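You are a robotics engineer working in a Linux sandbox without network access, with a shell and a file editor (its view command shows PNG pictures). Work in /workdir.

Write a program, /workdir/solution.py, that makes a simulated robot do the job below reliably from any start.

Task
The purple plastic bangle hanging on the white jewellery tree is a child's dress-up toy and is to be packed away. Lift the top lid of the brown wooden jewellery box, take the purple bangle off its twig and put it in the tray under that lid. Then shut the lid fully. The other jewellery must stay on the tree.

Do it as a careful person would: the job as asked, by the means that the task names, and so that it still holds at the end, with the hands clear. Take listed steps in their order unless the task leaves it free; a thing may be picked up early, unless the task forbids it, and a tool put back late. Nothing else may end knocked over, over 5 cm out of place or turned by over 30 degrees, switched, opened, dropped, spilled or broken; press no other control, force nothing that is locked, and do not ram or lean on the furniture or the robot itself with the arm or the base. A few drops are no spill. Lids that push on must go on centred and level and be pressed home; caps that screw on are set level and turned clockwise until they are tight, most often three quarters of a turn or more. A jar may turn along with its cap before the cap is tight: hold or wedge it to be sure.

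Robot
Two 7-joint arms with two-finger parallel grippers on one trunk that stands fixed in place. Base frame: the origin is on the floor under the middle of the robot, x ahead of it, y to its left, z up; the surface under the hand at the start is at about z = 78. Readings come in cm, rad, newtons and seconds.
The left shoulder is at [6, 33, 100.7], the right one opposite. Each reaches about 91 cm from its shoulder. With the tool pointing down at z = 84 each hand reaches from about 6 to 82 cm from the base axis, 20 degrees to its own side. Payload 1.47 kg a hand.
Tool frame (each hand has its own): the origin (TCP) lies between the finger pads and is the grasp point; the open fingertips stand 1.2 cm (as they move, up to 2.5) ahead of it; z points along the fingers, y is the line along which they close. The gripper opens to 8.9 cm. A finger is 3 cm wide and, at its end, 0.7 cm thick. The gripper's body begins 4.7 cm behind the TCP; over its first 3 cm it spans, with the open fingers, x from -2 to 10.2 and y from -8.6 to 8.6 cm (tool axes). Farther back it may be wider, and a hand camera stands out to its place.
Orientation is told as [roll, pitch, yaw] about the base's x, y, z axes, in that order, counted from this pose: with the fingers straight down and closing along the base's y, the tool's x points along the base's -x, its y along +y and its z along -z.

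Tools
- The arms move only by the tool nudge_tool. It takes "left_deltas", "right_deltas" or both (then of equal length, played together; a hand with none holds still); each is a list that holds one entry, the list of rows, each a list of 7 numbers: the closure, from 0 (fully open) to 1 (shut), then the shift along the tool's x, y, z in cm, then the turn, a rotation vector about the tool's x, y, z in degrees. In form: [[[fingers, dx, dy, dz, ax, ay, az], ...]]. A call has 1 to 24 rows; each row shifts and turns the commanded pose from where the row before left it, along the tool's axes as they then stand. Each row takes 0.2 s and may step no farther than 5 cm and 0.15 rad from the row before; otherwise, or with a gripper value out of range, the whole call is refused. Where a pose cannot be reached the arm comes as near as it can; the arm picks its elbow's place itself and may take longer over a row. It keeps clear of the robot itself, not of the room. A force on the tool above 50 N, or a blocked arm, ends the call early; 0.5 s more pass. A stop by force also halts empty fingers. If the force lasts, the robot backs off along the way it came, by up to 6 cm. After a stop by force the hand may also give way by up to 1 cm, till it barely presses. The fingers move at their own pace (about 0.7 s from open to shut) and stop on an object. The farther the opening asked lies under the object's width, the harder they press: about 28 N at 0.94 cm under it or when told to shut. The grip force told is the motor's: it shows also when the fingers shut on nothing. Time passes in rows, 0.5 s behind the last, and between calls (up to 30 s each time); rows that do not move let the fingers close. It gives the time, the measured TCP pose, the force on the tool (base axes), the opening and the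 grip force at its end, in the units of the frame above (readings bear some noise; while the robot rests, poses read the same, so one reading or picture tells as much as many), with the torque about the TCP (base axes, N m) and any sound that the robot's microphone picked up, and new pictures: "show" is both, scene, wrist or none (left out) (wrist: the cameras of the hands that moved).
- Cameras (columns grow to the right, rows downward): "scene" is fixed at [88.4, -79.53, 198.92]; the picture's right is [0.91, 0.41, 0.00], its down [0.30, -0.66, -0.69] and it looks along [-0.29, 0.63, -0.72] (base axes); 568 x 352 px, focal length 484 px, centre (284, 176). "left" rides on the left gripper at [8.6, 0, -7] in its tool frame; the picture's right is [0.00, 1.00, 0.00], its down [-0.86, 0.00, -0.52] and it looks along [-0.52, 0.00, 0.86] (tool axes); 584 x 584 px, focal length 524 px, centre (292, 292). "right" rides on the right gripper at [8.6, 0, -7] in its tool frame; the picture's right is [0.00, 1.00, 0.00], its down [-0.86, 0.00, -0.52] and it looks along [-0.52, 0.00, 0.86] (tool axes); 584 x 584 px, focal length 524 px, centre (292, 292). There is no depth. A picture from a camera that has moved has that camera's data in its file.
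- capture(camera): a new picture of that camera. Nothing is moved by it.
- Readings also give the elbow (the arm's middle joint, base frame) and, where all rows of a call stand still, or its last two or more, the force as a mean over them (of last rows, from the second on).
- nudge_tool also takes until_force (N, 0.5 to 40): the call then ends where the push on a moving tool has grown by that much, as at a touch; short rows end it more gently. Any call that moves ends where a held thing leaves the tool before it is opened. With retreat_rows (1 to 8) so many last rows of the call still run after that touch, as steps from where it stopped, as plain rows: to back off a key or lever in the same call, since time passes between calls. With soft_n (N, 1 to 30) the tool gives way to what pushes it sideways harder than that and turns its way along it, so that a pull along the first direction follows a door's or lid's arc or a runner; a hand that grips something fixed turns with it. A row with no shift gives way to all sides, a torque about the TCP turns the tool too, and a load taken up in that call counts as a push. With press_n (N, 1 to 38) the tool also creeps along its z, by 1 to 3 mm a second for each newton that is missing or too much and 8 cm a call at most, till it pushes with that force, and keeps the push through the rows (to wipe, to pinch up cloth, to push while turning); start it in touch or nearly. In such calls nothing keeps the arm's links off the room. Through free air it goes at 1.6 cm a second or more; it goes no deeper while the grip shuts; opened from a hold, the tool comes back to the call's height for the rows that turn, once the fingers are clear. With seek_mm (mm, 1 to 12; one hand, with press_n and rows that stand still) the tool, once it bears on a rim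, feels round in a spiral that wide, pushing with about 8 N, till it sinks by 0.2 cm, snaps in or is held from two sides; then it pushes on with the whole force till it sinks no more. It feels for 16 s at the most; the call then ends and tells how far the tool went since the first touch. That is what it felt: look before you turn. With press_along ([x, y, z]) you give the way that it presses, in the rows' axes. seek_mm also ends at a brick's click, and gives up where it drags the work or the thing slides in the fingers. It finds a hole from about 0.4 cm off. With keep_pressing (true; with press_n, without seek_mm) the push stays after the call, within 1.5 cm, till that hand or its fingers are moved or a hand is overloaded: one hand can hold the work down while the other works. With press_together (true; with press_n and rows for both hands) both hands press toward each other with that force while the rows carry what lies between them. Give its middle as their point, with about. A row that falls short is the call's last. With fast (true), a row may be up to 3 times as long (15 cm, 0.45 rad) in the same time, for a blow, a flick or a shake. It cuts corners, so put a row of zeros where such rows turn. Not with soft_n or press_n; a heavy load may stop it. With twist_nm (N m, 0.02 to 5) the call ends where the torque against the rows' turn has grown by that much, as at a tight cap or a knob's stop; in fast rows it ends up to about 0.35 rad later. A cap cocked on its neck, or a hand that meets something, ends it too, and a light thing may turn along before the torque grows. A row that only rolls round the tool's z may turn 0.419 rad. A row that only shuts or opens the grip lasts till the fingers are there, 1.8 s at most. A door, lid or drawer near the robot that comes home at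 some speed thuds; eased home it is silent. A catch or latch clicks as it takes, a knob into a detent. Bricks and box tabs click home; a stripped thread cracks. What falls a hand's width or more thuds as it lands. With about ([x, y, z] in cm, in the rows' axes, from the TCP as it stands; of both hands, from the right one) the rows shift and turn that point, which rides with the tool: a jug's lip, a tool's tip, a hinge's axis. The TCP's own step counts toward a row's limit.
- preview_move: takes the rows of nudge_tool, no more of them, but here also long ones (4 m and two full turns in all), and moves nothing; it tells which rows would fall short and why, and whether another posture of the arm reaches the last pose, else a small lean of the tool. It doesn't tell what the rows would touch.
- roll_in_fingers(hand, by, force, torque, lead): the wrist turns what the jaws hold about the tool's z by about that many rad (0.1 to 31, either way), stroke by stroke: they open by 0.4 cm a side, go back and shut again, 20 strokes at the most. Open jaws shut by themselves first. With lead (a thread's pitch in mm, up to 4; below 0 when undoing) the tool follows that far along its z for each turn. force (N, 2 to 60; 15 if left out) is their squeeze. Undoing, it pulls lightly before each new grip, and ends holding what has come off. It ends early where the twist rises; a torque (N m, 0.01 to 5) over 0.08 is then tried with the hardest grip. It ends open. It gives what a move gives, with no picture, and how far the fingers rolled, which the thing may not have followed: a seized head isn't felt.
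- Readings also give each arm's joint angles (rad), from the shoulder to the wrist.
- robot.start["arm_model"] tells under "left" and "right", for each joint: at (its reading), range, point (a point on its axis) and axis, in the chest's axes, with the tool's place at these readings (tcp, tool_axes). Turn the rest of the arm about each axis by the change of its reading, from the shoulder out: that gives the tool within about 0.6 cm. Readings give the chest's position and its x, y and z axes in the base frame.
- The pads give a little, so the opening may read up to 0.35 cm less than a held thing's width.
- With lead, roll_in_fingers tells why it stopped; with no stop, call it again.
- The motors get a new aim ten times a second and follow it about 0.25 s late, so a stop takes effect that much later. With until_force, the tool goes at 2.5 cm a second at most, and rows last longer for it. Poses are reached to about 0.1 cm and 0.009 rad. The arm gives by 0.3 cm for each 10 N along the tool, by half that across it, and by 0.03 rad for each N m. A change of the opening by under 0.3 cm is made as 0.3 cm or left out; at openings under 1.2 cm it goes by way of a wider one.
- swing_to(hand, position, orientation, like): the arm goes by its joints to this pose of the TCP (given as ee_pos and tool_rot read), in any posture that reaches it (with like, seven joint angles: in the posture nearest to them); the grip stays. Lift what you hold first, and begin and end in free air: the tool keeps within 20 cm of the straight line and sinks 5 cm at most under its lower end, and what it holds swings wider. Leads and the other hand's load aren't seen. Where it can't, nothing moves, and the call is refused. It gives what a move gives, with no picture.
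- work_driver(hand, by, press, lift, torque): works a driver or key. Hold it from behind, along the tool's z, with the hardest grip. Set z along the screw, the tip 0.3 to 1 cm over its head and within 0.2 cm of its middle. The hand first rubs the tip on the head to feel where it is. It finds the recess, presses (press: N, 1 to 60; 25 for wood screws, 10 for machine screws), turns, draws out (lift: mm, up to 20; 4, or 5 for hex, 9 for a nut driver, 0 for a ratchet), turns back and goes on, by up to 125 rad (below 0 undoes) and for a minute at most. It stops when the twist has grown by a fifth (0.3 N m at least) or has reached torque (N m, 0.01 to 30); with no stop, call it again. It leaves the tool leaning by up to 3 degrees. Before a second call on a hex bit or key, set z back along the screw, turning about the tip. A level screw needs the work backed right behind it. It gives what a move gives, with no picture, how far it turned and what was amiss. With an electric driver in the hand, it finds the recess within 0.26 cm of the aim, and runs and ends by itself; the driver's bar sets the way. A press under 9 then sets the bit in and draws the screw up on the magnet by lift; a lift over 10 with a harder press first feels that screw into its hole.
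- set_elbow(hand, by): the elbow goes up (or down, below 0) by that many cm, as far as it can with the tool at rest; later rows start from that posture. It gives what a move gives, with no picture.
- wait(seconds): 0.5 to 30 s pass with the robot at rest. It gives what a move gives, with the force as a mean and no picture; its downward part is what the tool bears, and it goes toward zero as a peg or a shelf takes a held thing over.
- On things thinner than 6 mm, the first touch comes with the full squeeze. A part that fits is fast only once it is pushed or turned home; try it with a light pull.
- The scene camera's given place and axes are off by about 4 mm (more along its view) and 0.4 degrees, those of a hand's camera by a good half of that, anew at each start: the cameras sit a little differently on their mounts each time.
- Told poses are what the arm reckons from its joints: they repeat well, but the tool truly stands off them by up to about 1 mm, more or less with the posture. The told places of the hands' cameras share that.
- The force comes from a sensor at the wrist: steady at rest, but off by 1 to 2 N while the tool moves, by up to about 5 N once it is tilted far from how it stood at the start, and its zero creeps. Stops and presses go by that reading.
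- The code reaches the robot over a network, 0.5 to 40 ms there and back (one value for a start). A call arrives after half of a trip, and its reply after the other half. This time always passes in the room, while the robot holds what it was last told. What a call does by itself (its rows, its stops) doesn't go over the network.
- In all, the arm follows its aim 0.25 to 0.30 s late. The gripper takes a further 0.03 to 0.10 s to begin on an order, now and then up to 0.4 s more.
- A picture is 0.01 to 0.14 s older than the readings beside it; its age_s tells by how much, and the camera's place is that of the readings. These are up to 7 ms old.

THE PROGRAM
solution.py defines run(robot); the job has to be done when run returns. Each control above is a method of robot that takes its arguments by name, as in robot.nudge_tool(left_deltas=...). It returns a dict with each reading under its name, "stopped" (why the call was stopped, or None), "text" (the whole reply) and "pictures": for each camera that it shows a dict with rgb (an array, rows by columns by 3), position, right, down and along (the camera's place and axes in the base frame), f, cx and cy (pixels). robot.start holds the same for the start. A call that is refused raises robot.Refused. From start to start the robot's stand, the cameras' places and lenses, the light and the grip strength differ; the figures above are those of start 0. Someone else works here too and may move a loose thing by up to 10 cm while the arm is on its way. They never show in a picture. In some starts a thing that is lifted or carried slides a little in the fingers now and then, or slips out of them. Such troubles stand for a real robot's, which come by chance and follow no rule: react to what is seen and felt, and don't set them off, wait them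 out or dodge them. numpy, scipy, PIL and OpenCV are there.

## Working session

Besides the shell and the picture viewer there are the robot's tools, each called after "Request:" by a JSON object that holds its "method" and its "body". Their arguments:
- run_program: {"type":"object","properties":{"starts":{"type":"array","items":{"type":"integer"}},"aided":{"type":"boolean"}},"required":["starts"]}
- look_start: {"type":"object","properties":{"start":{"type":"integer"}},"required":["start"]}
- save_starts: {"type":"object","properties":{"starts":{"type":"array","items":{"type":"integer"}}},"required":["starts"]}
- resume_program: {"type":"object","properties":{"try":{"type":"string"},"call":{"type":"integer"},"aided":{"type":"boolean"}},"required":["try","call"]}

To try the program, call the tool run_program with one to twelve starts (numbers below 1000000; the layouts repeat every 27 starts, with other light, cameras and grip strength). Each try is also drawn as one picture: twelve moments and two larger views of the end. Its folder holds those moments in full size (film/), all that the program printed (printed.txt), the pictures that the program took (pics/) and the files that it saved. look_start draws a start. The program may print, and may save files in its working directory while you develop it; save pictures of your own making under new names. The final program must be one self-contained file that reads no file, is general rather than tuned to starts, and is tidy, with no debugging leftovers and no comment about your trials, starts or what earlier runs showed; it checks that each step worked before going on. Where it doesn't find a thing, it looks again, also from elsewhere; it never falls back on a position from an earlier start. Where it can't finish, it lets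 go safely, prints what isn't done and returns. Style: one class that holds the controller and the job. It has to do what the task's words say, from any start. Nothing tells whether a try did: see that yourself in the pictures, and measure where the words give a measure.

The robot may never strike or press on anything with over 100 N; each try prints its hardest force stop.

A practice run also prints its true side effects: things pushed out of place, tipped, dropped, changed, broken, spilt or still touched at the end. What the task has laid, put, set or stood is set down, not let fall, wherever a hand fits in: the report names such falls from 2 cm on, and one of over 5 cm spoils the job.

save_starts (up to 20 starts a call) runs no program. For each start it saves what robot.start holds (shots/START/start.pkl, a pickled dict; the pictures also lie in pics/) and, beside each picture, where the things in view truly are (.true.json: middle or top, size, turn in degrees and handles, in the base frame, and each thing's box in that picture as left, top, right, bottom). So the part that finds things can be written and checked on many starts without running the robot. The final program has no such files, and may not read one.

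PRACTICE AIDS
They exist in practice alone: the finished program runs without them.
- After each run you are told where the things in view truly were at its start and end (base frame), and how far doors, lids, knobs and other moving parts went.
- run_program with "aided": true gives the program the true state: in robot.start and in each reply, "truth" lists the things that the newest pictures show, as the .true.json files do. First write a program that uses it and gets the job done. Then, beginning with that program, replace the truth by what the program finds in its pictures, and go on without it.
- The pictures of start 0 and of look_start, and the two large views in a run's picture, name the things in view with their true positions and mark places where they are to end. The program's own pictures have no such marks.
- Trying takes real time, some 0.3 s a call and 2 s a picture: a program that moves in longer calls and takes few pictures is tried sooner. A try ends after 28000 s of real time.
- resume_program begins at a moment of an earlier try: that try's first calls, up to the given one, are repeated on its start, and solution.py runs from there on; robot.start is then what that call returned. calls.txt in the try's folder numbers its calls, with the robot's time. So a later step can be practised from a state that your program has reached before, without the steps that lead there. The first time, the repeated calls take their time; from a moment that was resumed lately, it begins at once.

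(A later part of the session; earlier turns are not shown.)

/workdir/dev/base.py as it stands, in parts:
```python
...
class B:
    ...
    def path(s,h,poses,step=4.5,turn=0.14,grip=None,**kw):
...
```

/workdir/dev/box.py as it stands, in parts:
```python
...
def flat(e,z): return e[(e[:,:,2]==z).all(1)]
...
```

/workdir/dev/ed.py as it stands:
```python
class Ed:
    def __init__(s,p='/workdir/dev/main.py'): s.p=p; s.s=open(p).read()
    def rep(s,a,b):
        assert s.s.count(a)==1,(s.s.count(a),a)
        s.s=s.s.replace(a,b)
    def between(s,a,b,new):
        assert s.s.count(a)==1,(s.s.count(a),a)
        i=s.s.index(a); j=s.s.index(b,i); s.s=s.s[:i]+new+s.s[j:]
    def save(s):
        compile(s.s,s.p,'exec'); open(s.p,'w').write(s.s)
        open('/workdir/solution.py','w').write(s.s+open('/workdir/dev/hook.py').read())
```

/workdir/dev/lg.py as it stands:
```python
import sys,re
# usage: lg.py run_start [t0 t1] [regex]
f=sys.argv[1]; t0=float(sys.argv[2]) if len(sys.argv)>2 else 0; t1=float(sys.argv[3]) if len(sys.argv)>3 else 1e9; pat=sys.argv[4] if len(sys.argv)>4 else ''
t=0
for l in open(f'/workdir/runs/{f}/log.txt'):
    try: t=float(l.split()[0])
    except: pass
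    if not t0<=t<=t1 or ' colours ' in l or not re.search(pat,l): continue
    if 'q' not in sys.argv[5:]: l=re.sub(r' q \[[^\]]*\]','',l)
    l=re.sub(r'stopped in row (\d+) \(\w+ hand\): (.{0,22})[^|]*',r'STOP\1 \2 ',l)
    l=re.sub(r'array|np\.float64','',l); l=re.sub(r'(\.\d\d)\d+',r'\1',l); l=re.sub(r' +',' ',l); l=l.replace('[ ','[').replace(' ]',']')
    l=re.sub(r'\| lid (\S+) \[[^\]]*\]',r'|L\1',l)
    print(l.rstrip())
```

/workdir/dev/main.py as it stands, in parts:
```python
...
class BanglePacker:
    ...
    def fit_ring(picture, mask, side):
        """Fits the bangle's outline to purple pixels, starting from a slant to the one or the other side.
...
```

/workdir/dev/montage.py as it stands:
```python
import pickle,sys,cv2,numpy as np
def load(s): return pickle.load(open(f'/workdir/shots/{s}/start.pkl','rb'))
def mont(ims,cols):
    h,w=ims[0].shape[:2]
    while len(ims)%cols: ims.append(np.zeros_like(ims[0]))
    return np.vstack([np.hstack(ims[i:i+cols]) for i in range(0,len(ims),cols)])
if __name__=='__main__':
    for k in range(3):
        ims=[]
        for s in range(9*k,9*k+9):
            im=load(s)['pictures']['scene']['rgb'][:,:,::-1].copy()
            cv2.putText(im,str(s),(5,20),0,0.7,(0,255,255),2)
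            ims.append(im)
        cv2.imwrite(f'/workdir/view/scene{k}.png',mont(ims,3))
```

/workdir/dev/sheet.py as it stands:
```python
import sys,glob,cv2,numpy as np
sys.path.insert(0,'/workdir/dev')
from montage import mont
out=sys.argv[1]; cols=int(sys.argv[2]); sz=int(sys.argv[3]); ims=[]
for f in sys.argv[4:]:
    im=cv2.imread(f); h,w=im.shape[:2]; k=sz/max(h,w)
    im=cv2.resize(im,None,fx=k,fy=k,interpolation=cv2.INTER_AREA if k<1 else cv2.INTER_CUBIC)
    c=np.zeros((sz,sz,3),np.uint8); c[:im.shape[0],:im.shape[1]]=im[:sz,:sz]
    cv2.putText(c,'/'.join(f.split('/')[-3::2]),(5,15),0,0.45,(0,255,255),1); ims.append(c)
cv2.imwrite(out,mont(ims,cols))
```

Request:
{"method": "run_program", "body": {"starts": [24,1,2,3,4,5], "aided": true}}

```text
start 24: the program ran to its end; ended at 114 s after 58 calls; force stops 0; side effects: none; picture: runs/011_start24/film.png
truly, at the start (base frame, cm): jewellery box lid middle [44.0, -14.0, 90.9], turned to -0.0 degrees (shut 0.0, open 98.0); purple bangle middle [82.4, 11.7, 109.0], turned -113.0 degrees; top tray of the jewellery box top [44.0, -14.0, 87.4], turned -90.0 degrees
truly, at the end (base frame, cm): jewellery box lid middle [43.8, -14.1, 90.9], turned to -0.0 degrees (shut 0.0, open 98.0); purple bangle middle [43.0, -14.2, 88.0], turned 90.0 degrees; top tray of the jewellery box top [43.8, -14.1, 87.4], turned -90.0 degrees; upper drawer of the jewellery box middle [41.9, -14.1, 84.1], slid to 0.0 (shut 0.0, open 10.0); jewellery box middle [43.8, -14.1, 84.2], turned -90.0 degrees; lower drawer of the jewellery box middle [41.9, -14.1, 79.9], slid to 0.0 (shut 0.0, open 10.0); twig offcut middle [56.5, 24.4, 78.2], turned -82.0 degrees; twig offcut middle [60.9, 33.6,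 78.2], turned -60.0 degrees; twig offcut middle [65.8, 27.4, 78.4], turned -140.0 degrees; pencil middle [60.0, 10.0, 78.4], turned -82.0 degrees
truly, parts that move: jewellery box lid turns from 0 (shut) to 98 (open) degrees: -0 at the start, -0 to 98 on the way, -0 at the end; upper drawer of the jewellery box slides from 0 (shut) to 100 (open) mm: 0 at the start, 0 to 0 on the way, 0 at the end; lower drawer of the jewellery box slides from 0 (shut) to 100 (open) mm: 0 at the start, 0 to 0 on the way, 0 at the end
Done: the bangle lies in the tray and the lid is shut.

start 1: the program ran to its end; ended at 144 s after 78 calls; force stops 0; side effects: none; picture: runs/011_start1/film.png
truly, at the start (base frame, cm): jewellery box lid middle [49.0, -14.0, 90.9], turned to -0.0 degrees (shut 0.0, open 98.0); purple bangle middle [87.4, 11.7, 109.0], turned -113.0 degrees; top tray of the jewellery box top [49.0, -14.0, 87.4], turned -90.0 degrees
truly, at the end (base frame, cm): jewellery box lid middle [48.7, -13.8, 90.9], turned to -0.0 degrees (shut 0.0, open 98.0); purple bangle middle [48.0, -13.6, 88.0], turned -130.0 degrees; top tray of the jewellery box top [48.7, -13.8, 87.4], turned -90.0 degrees; upper drawer of the jewellery box middle [46.8, -13.8, 84.1], slid to 0.0 (shut 0.0, open 10.0); jewellery box middle [48.7, -13.8, 84.2], turned -90.0 degrees; lower drawer of the jewellery box middle [46.8, -13.8, 79.9], slid to 0.0 (shut 0.0, open 10.0); twig offcut middle [61.5, 24.4, 78.2], turned -82.0 degrees; twig offcut middle [65.9, 33.6, 78.2], turned -60.0 degrees; pencil middle [65.0, 10.0, 78.4], turned -82.0 degrees; twig offcut middle [70.8, 27.4, 78.4], turned -140.0 degrees
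truly, parts that move: jewellery box lid turns from 0 (shut) to 98 (open) degrees: -0 at the start, -0 to 98 on the way, -0 at the end; upper drawer of the jewellery box slides from 0 (shut) to 100 (open) mm: 0 at the start, 0 to 0 on the way, 0 at the end; lower drawer of the jewellery box slides from 0 (shut) to 100 (open) mm: 0 at the start, 0 to 0 on the way, 0 at the end
Trying to put the bangle in the tray: INJECTED drop
Done: the bangle lies in the tray and the lid is shut.

start 2: the program ran to its end; ended at 148 s after 77 calls; force stops 0; side effects: none; picture: runs/011_start2/film.png
truly, at the start (base frame, cm): jewellery box lid middle [44.0, -14.0, 90.9], turned to -0.0 degrees (shut 0.0, open 98.0); purple bangle middle [82.4, 11.7, 109.0], turned -113.0 degrees; top tray of the jewellery box top [44.0, -14.0, 87.4], turned -90.0 degrees; upper drawer of the jewellery box middle [42.0, -14.0, 84.1], slid to 0.0 (shut 0.0, open 10.0); jewellery box middle [44.0, -14.0, 84.2], turned -90.0 degrees
truly, at the end (base frame, cm): jewellery box lid middle [43.6, -14.1, 90.9], turned to -0.0 degrees (shut 0.0, open 98.0); purple bangle middle [42.8, -14.2, 88.0], turned -85.0 degrees; top tray of the jewellery box top [43.6, -14.1, 87.4], turned -90.0 degrees; upper drawer of the jewellery box middle [41.7, -14.1, 84.1], slid to 0.0 (shut 0.0, open 10.0); jewellery box middle [43.6, -14.1, 84.2], turned -90.0 degrees; lower drawer of the jewellery box middle [41.7, -14.1, 79.9], slid to 0.0 (shut 0.0, open 10.0); twig offcut middle [56.5, 24.4, 78.2], turned -82.0 degrees; twig offcut middle [60.9, 33.6, 78.2], turned -60.0 degrees; twig offcut middle [65.8, 27.4, 78.4], turned -140.0 degrees; pencil middle [60.0, 10.0, 78.4],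 turned -82.0 degrees
truly, parts that move: jewellery box lid turns from 0 (shut) to 98 (open) degrees: -0 at the start, -0 to 98 on the way, -0 at the end; upper drawer of the jewellery box slides from 0 (shut) to 100 (open) mm: 0 at the start, 0 to 0 on the way, 0 at the end; lower drawer of the jewellery box slides from 0 (shut) to 100 (open) mm: 0 at the start, 0 to 0 on the way, 0 at the end
Trying to put the bangle in the tray: INJECTED drop
Done: the bangle lies in the tray and the lid is shut.

start 3: the program ran to its end; ended at 111 s after 60 calls; force stops 0; side effects: the machine was left at fault (fault jewellery tree); picture: runs/011_start3/film.png
truly, at the start (base frame, cm): jewellery box lid middle [44.0, -9.0, 90.9], turned to -0.0 degrees (shut 0.0, open 98.0); purple bangle middle [82.4, 16.7, 109.0], turned -113.0 degrees; top tray of the jewellery box top [44.0, -9.0, 87.4], turned -90.0 degrees; upper drawer of the jewellery box middle [42.0, -9.0, 84.1], slid to 0.0 (shut 0.0, open 10.0); jewellery box middle [44.0, -9.0, 84.2], turned -90.0 degrees
truly, at the end (base frame, cm): jewellery box lid middle [53.1, -9.0, 98.0], turned to 98.0 degrees (shut 0.0, open 98.0); purple bangle middle [86.3, -4.0, 80.4], turned -158.0 degrees; top tray of the jewellery box top [44.0, -9.0, 87.4], turned -90.0 degrees; twig offcut middle [56.5, 29.4, 78.2], turned -82.0 degrees; pencil middle [55.6, 16.2, 78.4], turned -86.0 degrees; twig offcut middle [60.9, 38.6, 78.2], turned -60.0 degrees; twig offcut middle [65.8, 32.4, 78.4], turned -140.0 degrees; upper drawer of the jewellery box middle [42.0, -9.1, 84.1], slid to 0.0 (shut 0.0, open 10.0); jewellery box middle [44.0, -9.0, 84.2], turned -90.0 degrees
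truly, parts that move: jewellery box lid turns from 0 (shut) to 98 (open) degrees: -0 at the start, -0 to 98 on the way, 98 at the end; upper drawer of the jewellery box slides from 0 (shut) to 100 (open) mm: 0 at the start, 0 to 0 on the way, 0 at the end; lower drawer of the jewellery box slides from 0 (shut) to 100 (open) mm: 0 at the start, 0 to 0 on the way, 0 at the end
Trying to put the bangle in the tray: INJECTED drop
Trying to put the bangle in the tray: the hand has no room there
Trying to put the bangle in the tray: the hand has no room there
Trying to put the bangle in the tray: the hand has no room there
Trying to put the bangle in the tray: the hand has no room there
Not done: put the bangle in the tray; shut the lid.

start 4: the program ran to its end; ended at 139 s after 73 calls; force stops 0; side effects: none; picture: runs/011_start4/film.png
truly, at the start (base frame, cm): jewellery box lid middle [49.0, -14.0, 90.9], turned to -0.0 degrees (shut 0.0, open 98.0); purple bangle middle [87.4, 11.7, 109.0], turned -113.0 degrees; top tray of the jewellery box top [49.0, -14.0, 87.4], turned -90.0 degrees; upper drawer of the jewellery box middle [47.0, -14.0, 84.1], slid to 0.0 (shut 0.0, open 10.0)
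truly, at the end (base frame, cm): jewellery box lid middle [48.5, -14.2, 90.9], turned to -0.0 degrees (shut 0.0, open 98.0); purple bangle middle [47.8, -14.3, 88.0], turned 39.0 degrees; top tray of the jewellery box top [48.6, -14.2, 87.4], turned -91.0 degrees; upper drawer of the jewellery box middle [46.6, -14.2, 84.1], slid to 0.0 (shut 0.0, open 10.0); jewellery box middle [48.6, -14.2, 84.2], turned -91.0 degrees; lower drawer of the jewellery box middle [46.6, -14.2, 79.9], slid to 0.0 (shut 0.0, open 10.0); twig offcut middle [61.5, 24.4, 78.2], turned -82.0 degrees; twig offcut middle [65.9, 33.6, 78.2], turned -60.0 degrees; pencil middle [65.0, 10.0, 78.4], turned -82.0 degrees; twig offcut middle [70.8, 27.4, 78.4], turned -140.0 degrees
truly, parts that move: jewellery box lid turns from 0 (shut) to 98 (open) degrees: -0 at the start, -0 to 98 on the way, -0 at the end; upper drawer of the jewellery box slides from 0 (shut) to 100 (open) mm: 0 at the start, 0 to 0 on the way, 0 at the end; lower drawer of the jewellery box slides from 0 (shut) to 100 (open) mm: 0 at the start, 0 to 0 on the way, 0 at the end
Trying to put the bangle in the tray: INJECTED drop
Done: the bangle lies in the tray and the lid is shut.

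start 5: the program ran to its end; ended at 144 s after 74 calls; force stops 0; side effects: none; picture: runs/011_start5/film.png
truly, at the start (base frame, cm): jewellery box lid middle [44.0, -14.0, 90.9], turned to -0.0 degrees (shut 0.0, open 98.0); purple bangle middle [82.4, 11.7, 109.0], turned -113.0 degrees; top tray of the jewellery box top [44.0, -14.0, 87.4], turned -90.0 degrees; upper drawer of the jewellery box middle [42.0, -14.0, 84.1], slid to 0.0 (shut 0.0, open 10.0); jewellery box middle [44.0, -14.0, 84.2], turned -90.0 degrees
truly, at the end (base frame, cm): jewellery box lid middle [43.7, -14.0, 90.9], turned to -0.0 degrees (shut 0.0, open 98.0); purple bangle middle [42.4, -14.3, 88.0], turned -174.0 degrees; top tray of the jewellery box top [43.7, -14.0, 87.4], turned -90.0 degrees; upper drawer of the jewellery box middle [41.8, -14.0, 84.1], slid to 0.0 (shut 0.0, open 10.0); jewellery box middle [43.7, -14.0, 84.2], turned -90.0 degrees; lower drawer of the jewellery box middle [41.8, -14.0, 79.9], slid to 0.0 (shut 0.0, open 10.0); twig offcut middle [56.5, 24.4, 78.2], turned -82.0 degrees; twig offcut middle [60.9, 33.6, 78.2], turned -60.0 degrees; twig offcut middle [65.8, 27.4, 78.4], turned -140.0 degrees; pencil middle [60.0, 10.0, 78.4], turned -82.0 degrees
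truly, parts that move: jewellery box lid turns from 0 (shut) to 98 (open) degrees: -0 at the start, -0 to 98 on the way, -0 at the end; upper drawer of the jewellery box slides from 0 (shut) to 100 (open) mm: 0 at the start, 0 to 0 on the way, 0 at the end; lower drawer of the jewellery box slides from 0 (shut) to 100 (open) mm: 0 at the start, 0 to 0 on the way, 0 at the end
Trying to put the bangle in the tray: INJECTED drop
Done: the bangle lies in the tray and the lid is shut.
```

```bash
cd /workdir && python3 dev/lg.py 011_start3 60 200 'left|ring|PRINT' | cut -c1-200 | head -40; cat runs/011_start3/printed.txt; ls runs/011_start3/film; L=$(ls runs/011_start3/pics/*left.png | tail -3); python3 dev/sheet.py view/a.png 3 520 $L
```

```text
62.7 move left [62. 14. 104. -90. 45.] err [0. -0.01 0.02 0.21 0.32] F [0.4, -0.4, -1.2] gap 7.13 |L98.0 B [62. 13.3 103.4] 44 [0.04 0. 0.93]
63.9 grip left 8.88 gap 8.87 F [0.5, -0.3, -1.2] thud |L98.0 B [86.1 -3.9 81.] 73 [-3.8 -24.04 28.94]
PRINT Trying to put the bangle in the tray: INJECTED drop
67.5 move left [42. 27. 112. -110. 0.] err [-0.03 -0.03 0.08 -0.1 -0.29] F [0.4, 0.0, -0.1] gap 8.87 |L98.0 B [86.3 -4. 80.4] 90 [14.01 -52.21 31.71]
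68.5 grip left 8.88 gap 8.87 F [0.5, -0.1, -0.3] |L98.0 B [86.3 -4. 80.4] 90 [14.09 -52.2 31.58]
68.5 ring None 0.0
71.9 move left [40. 24. 114. -20. 35.] err [0.07 0.09 -0.07 0.03 0.01] F [0.0, -0.4, -1.0] gap 8.87 |L98.0 B [86.3 -4. 80.4] 90 [24.19 10.48 57.93]
71.9 ring None 0.0
73.5 move left [50. 24. 114. -20. 62.] err [-0.03 -0.07 0.01 0.06 -0.12] F [0.1, -0.4, -2.0] gap 8.87 |L98.0 B [86.3 -4. 80.4] 90 [-9.04 13.92 54.35]
73.5 ring (([86.28, -4.03, 80.17]), ([0.81, -0.59, 0.07])) 0.80
PRINT Trying to put the bangle in the tray: the hand has no room there
78.3 move left [42. 27. 112. -110. 0.] err [-0.02 0.06 -0.02 -0.1 -0.23] F [-0.1, -0.1, -0.4] gap 8.87 |L98.0 B [86.3 -4. 80.4] 90 [14.06 -52.2 31.68]
79.3 grip left 8.88 gap 8.87 F [0.1, 0.0, -0.6] |L98.0 B [86.3 -4. 80.4] 90 [14.17 -52.14 31.7]
79.3 ring None 0.0
82.8 move left [40. 24. 114. -20. 35.] err [0. 0.02 -0.01 -0.19 0.01] F [0.0, -0.3, -1.3] gap 8.87 |L98.0 B [86.3 -4. 80.4] 90 [24.23 10.24 58.01]
82.8 ring None 0.0
84.2 move left [50. 24. 114. -20. 62.] err [0.02 -0.01 0.02 0.17 -0.29] F [0.1, -0.6, -2.4] gap 8.87 |L98.0 B [86.3 -4. 80.4] 90 [-8.95 13.96 54.36]
84.2 ring (([86.01, -3.81, 80.39]), ([0.81, -0.58, 0.08])) 0.80
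PRINT Trying to put the bangle in the tray: the hand has no room there
89.3 move left [42. 27. 112. -110. 0.] err [0.03 0.06 -0.05 -0.21 -0.11] F [-0.2, 0.1, -0.2] gap 8.87 |L98.0 B [86.3 -4. 80.4] 90 [13.91 -52.18 31.68]
90.3 grip left 8.88 gap 8.87 F [0.0, 0.1, 0.0] |L98.0 B [86.3 -4. 80.4] 90 [14.09 -52.15 31.66]
90.3 ring None 0.0
93.8 move left [40. 24. 114. -20. 35.] err [0. 0.05 0.01 0.02 0.01] F [-0.2, -0.2, -1.1] gap 8.87 |L98.0 B [86.3 -4. 80.4] 90 [24.2 10.49 58.]
93.8 ring None 0.0
95.2 move left [50. 24. 114. -20. 62.] err [-0.06 -0.07 0.03 -0.17 0.28] F [0.0, -0.5, -2.0] gap 8.87 |L98.0 B [86.3 -4. 80.4] 90 [-9.44 13.6 54.4]
95.2 ring (([85.92, -3.71, 80.57]), ([0.81, -0.58, 0.09])) 0.80
PRINT Trying to put the bangle in the tray: the hand has no room there
100.1 move left [42. 27. 112. -110. 0.] err [-0.03 0.02 0.04 0.02 -0.17] F [-0.2, -0.1, -0.4] gap 8.87 |L98.0 B [86.3 -4. 80.4] 90 [14.1 -52.26 31.6]
101.1 grip left 8.88 gap 8.87 F [0.2, 0.0, -0.6] |L98.0 B [86.3 -4. 80.4] 90 [14.22 -52.28 31.47]
101.1 ring None 0.0
104.6 move left [40. 24. 114. -20. 35.] err [0.07 0.03 -0.07 0.08 -0.11] F [0.1, -0.2, -1.5] gap 8.87 |L98.0 B [86.3 -4. 80.4] 90 [24.29 10.54 57.84]
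104.6 ring None 0.0
106.1 move left [50. 24. 114. -20. 62.] err [-0.01 -0.01 0.1 -0.19 -0.18] F [0.1, -0.4, -1.9] gap 8.87 |L98.0 B [86.3 -4. 80.4] 90 [-9.06 13.71 54.47]
106.1 ring (([85.97, -3.68, 80.52]), ([0.81, -0.58, 0.08])) 0.80
PRINT Trying to put the bangle in the tray: the hand has no room there
111.0 move left [42. 27. 112. -110. 0.] err [-0.04 -0.06 -0.11 0.3 -0.11] F [0.2, 0.5, -0.3] gap 8.87 |L98.0 B [86.3 -4. 80.4] 90 [14.25 -52.02 31.72]
PRINT Not done: put the bangle in the tray; shut the lid.
Trying to put the bangle in the tray: INJECTED drop
Trying to put the bangle in the tray: the hand has no room there
Trying to put the bangle in the tray: the hand has no room there
Trying to put the bangle in the tray: the hand has no room there
Trying to put the bangle in the tray: the hand has no room there
Not done: put the bangle in the tray; shut the lid.
00_0s.png
01_15s.png
02_23s.png
03_39s.png
04_45s.png
05_59s.png
06_65s.png
07_78s.png
08_84s.png
09_95s.png
10_101s.png
11_111s.png
```

View /workdir/view/a.png

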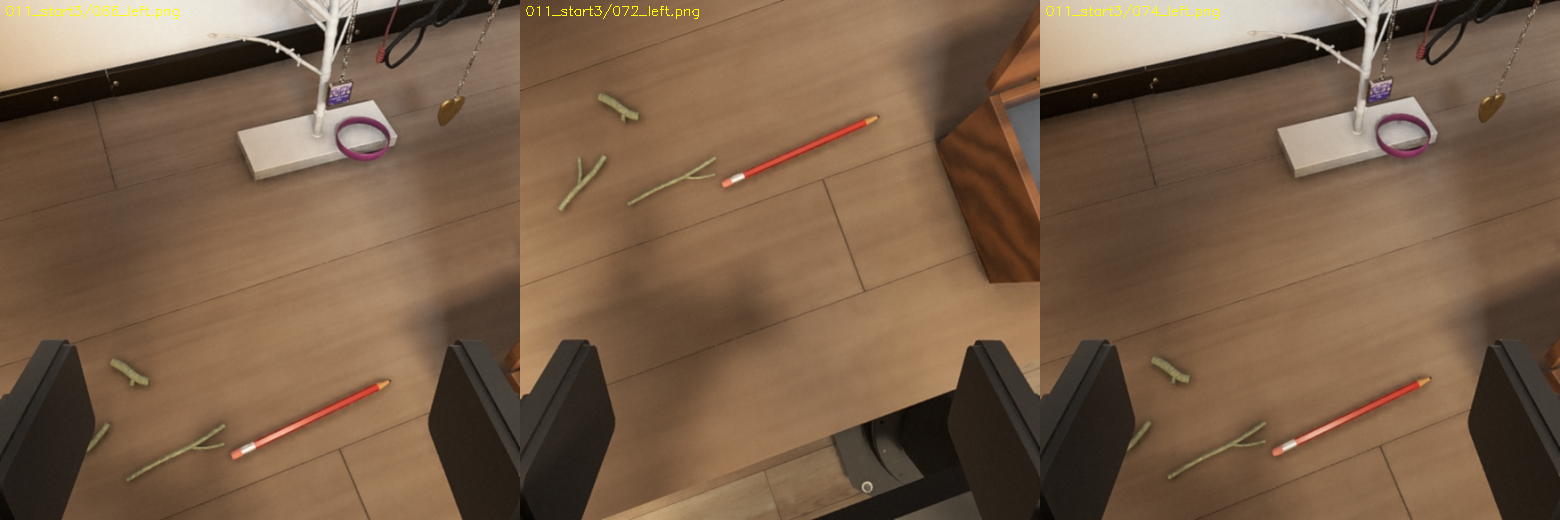

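```bash
cd /workdir && for s in 1 2 4 5; do echo "-- $s"; python3 dev/lg.py 011_start$s 60 125 'grip left|ring|PRINT|STOP|stopped in.*left' | cut -c1-190; done; python3 - <<'E'
import sys; sys.path.insert(0,'/workdir/dev')
from ed import Ed
e=Ed()
e.rep('''            _, centre, axis, match = min((self.fit_ring(picture, mask, side) for side in (1, -1)), key=lambda f: f[0])
''','''            # From afar both slants look alike; then the ring more likely lies flat.
            fits = [self.fit_ring(picture, mask, side) for side in (1, -1)]
            _, centre, axis, match = min(fits, key=lambda fit: fit[0] * (1 - 0.4 * fit[2][2] ** 4))
''')
e.save()
E
```

```text
-- 1
64.0 grip left 8.88 gap 8.84 F [-4.6, -2.9, -0.1] thud |L98.0 B [75.4 16.5 78.6] 90 [-32.49 0.24 -4.95]
PRINT Trying to put the bangle in the tray: INJECTED drop
72.4 grip left 8.88 gap 8.84 F [0.1, -0.1, 0.3] |L98.0 B [75.4 16.5 78.6] 90 [-1.49 -34.92 33.48]
72.4 ring None 0.0
75.9 ring None 0.0
77.6 ring (([74.09, 16.84, 80.89]), ([0.11, -0.06, -0.99])) 0.43
81.1 ring (([75.55, 16.3 , 78.68]), ([0.01, 0.1 , -0.99])) 1.0
82.7 ring (([75.48, 16.49, 78.73]), ([0.01, -0.01, -1.])) 0.99
88.1 move left [75.38 16.76 78.86 -70. 15.] err [-0. -0.08 0.74 -0.11 0.13] F [-0.1, -0.4, 1.0] gap 8.88 STOP17 the force on the tool |L98.0 B [75.4 16.5 78.6] 90 [-0.09 0.04 1.01]
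90.3 grip left 6.02 gap 7.19 F [-0.3, -0.7, -0.1] |L98.0 B [75.4 16.5 78.6] 90 [-0.25 0.05 1.63]
95.8 ring (([47.35, 11.21, 97.24]), ([0.16, 0.18, -0.97])) 0.78
105.4 move left [48.15 -13.59 88.58 -90.52 13.83] err [0.04 -0.05 1.03 0.05 0.15] F [-0.3, -0.7, 0.9] gap 7.19 STOP10 the force on the tool |L98.0 B [48.2 -13.8 88.] 90 [-0.23 -0.01 1.6]
106.6 grip left 8.43 gap 8.42 F [-0.4, -0.5, 0.0] |L98.0 B [48.2 -13.8 88.] 90 [-0.23 -0.01 1.6]
113.3 ring (([48.28, -13.39, 87.74]), ([0. , 0.01, -1.])) 1.0
-- 2
62.1 grip left 8.88 gap 8.88 F [0.3, 0.0, -0.5] thud |L98.0 B [74.8 14.7 78.7] 92 [-31.33 0.27 6.82]
PRINT Trying to put the bangle in the tray: INJECTED drop
68.4 grip left 8.88 gap 8.88 F [0.0, 0.1, -0.1] |L98.0 B [74.8 14.7 78.6] 90 [0.45 -34.99 33.34]
68.4 ring None 0.0
71.9 ring None 0.0
73.5 ring (([73.69, 15.25, 79.93]), ([0.02, -0.07, -1.])) 0.37
75.6 ring (([74.23, 14.93, 78.71]), ([0.9 , -0.41, -0.14])) 0.88
79.3 ring (([74.81, 14.78, 78.69]), ([-0.02, -0.03, -1.])) 0.99
84.6 move left [74.41 15.01 78.94 -30. 45.] err [0.03 0.07 1.01 0.11 0.09] F [0.4, -0.3, 0.3] gap 8.88 STOP15 the force on the tool |L98.0 B [74.8 14.7 78.6] 90 [-0.6 0.15 1.31]
87.6 grip left 6.02 gap 7.2 F [-0.1, 0.3, 0.1] |L98.0 B [74.8 14.8 78.6] 90 [-1.07 0.01 1.56]
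94.6 ring (([42.69, 11.56, 97.29]), ([0.59, 0.49, -0.64])) 0.71
107.2 move left [42.59 -14.19 88.59 0.1 49.9] err [-0.04 -0. 1.22 0.11 0.12] F [0.6, 0.2, 0.6] gap 7.2 STOP9 the force on the tool |L98.0 B [43.1 -14.2 88.] 90 [-1.03 0.01 1.58]
108.4 grip left 8.43 gap 8.4 F [0.3, 0.2, -0.4] |L98.0 B [43.1 -14.2 88.] 90 [-1.03 0.01 1.58]
115.8 ring (([43.12, -14.02, 87.68]), ([-0.01, 0. , -1.])) 1.0
-- 4
68.0 grip left 8.88 gap 8.88 F [-0.2, -0.3, 0.1] thud |L98.0 B [47. 11.2 78.6] 90 [0.65 0.77 20.44]
PRINT Trying to put the bangle in the tray: INJECTED drop
72.2 grip left 8.88 gap 8.88 F [-0.2, -0.1, 0.1] |L98.0 B [47. 11.2 78.6] 90 [13.21 -10.18 33.37]
72.2 ring (([49.91, -29.41, 102.78]), ([0.88, -0.11, 0.46])) 0.07
75.9 ring (([47.13, 11.21, 78.18]), ([0.01, -0.07, -1.])) 1.0
79.5 ring (([47.09, 11.37, 78.69]), ([0.02, -0.02, -1.])) 0.96
85.0 move left [47.09 11.37 78.84 -90. 0.] err [0.04 0.07 0.38 0.13 0.11] F [-0.8, -0.1, 1.3] gap 8.88 STOP17 the force on the tool |L98.0 B [47. 11.2 78.6] 90 [0.24 0.13 0.62]
87.2 grip left 6.02 gap 7.22 F [-0.5, -0.4, 1.8] |L98.0 B [47.1 11.2 78.6] 90 [0.21 0. 1.23]
92.1 ring (([47.35, 10.81, 97.53]), ([-0.01, 0. , -1.])) 0.91
100.8 move left [48.39 -14.17 88.26 -180.62 0.] err [0.03 -0.07 0.98 0.05 -0.29] F [-0.3, -0.3, 0.7] gap 7.22 STOP10 the force on the tool |L98.0 B [48.3 -14.2 88.] 90 [0.13 0.04 1.24]
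102.0 grip left 8.43 gap 8.4 F [-0.3, -0.3, 0.2] |L98.0 B [48.3 -14.2 88.] 90 [0.13 0.03 1.24]
108.6 ring (([48.35, -14.25, 88.03]), ([-0.01, -0. , -1.])) 0.99
-- 5
67.3 grip left 8.88 gap 8.85 F [0.1, 0.0, -0.2] |L98.0 B [43.6 -5.5 89.6] 96 [0.88 -3.34 9.32]
PRINT Trying to put the bangle in the tray: INJECTED drop
72.2 grip left 8.88 gap 8.85 F [0.0, -0.4, -0.1] |L98.0 B [43.6 -5.5 89.6] 96 [29.96 -12.6 22.41]
72.2 ring (([43.64, -4.68, 88.68]), ([0.22, 0.92, -0.33])) 0.93
75.5 ring (([43.57, -5.52, 89.6]), ([0. , 0.49, -0.87])) 0.98
81.4 ring (([43.59, -5.5 , 89.46]), ([-0.01, 0.48, -0.88])) 0.90
86.3 move left [43.51 -5.04 89.71 -80. 45.] err [0.1 0.01 1.39 0.16 0.21] F [-0.6, 0.1, 1.4] gap 8.85 STOP14 the force on the tool |L98.0 B [43.6 -5.5 89.6] 96 [-0.74 0.09 1.38]
88.4 grip left 6.02 gap 7.23 F [-0.2, 0.3, 1.5] |L98.0 B [43.8 -5.5 89.6] 97 [-1. -0.11 1.74]
94.1 ring (([42.79, 11.51, 96.9]), ([0.78, 0.56, -0.27])) 0.78
106.3 move left [42.22 -14.09 89.93 -0.11 55.] err [-0.05 -0.04 0.82 0.18 0.01] F [1.6, 2.1, 0.1] gap 7.23 STOP12 the force on the tool |L98.0 B [43. -14.2 89.] 96 [-0.96 0.06 1.68]
107.4 grip left 8.43 gap 8.4 F [1.6, 2.1, 0.0] |L98.0 B [42.7 -14.3 88.] 90 [-1.95 0.16 2.01]
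115.0 ring (([42.66, -14.03, 87.67]), ([-0.01, 0.01, -1.])) 1.0
```

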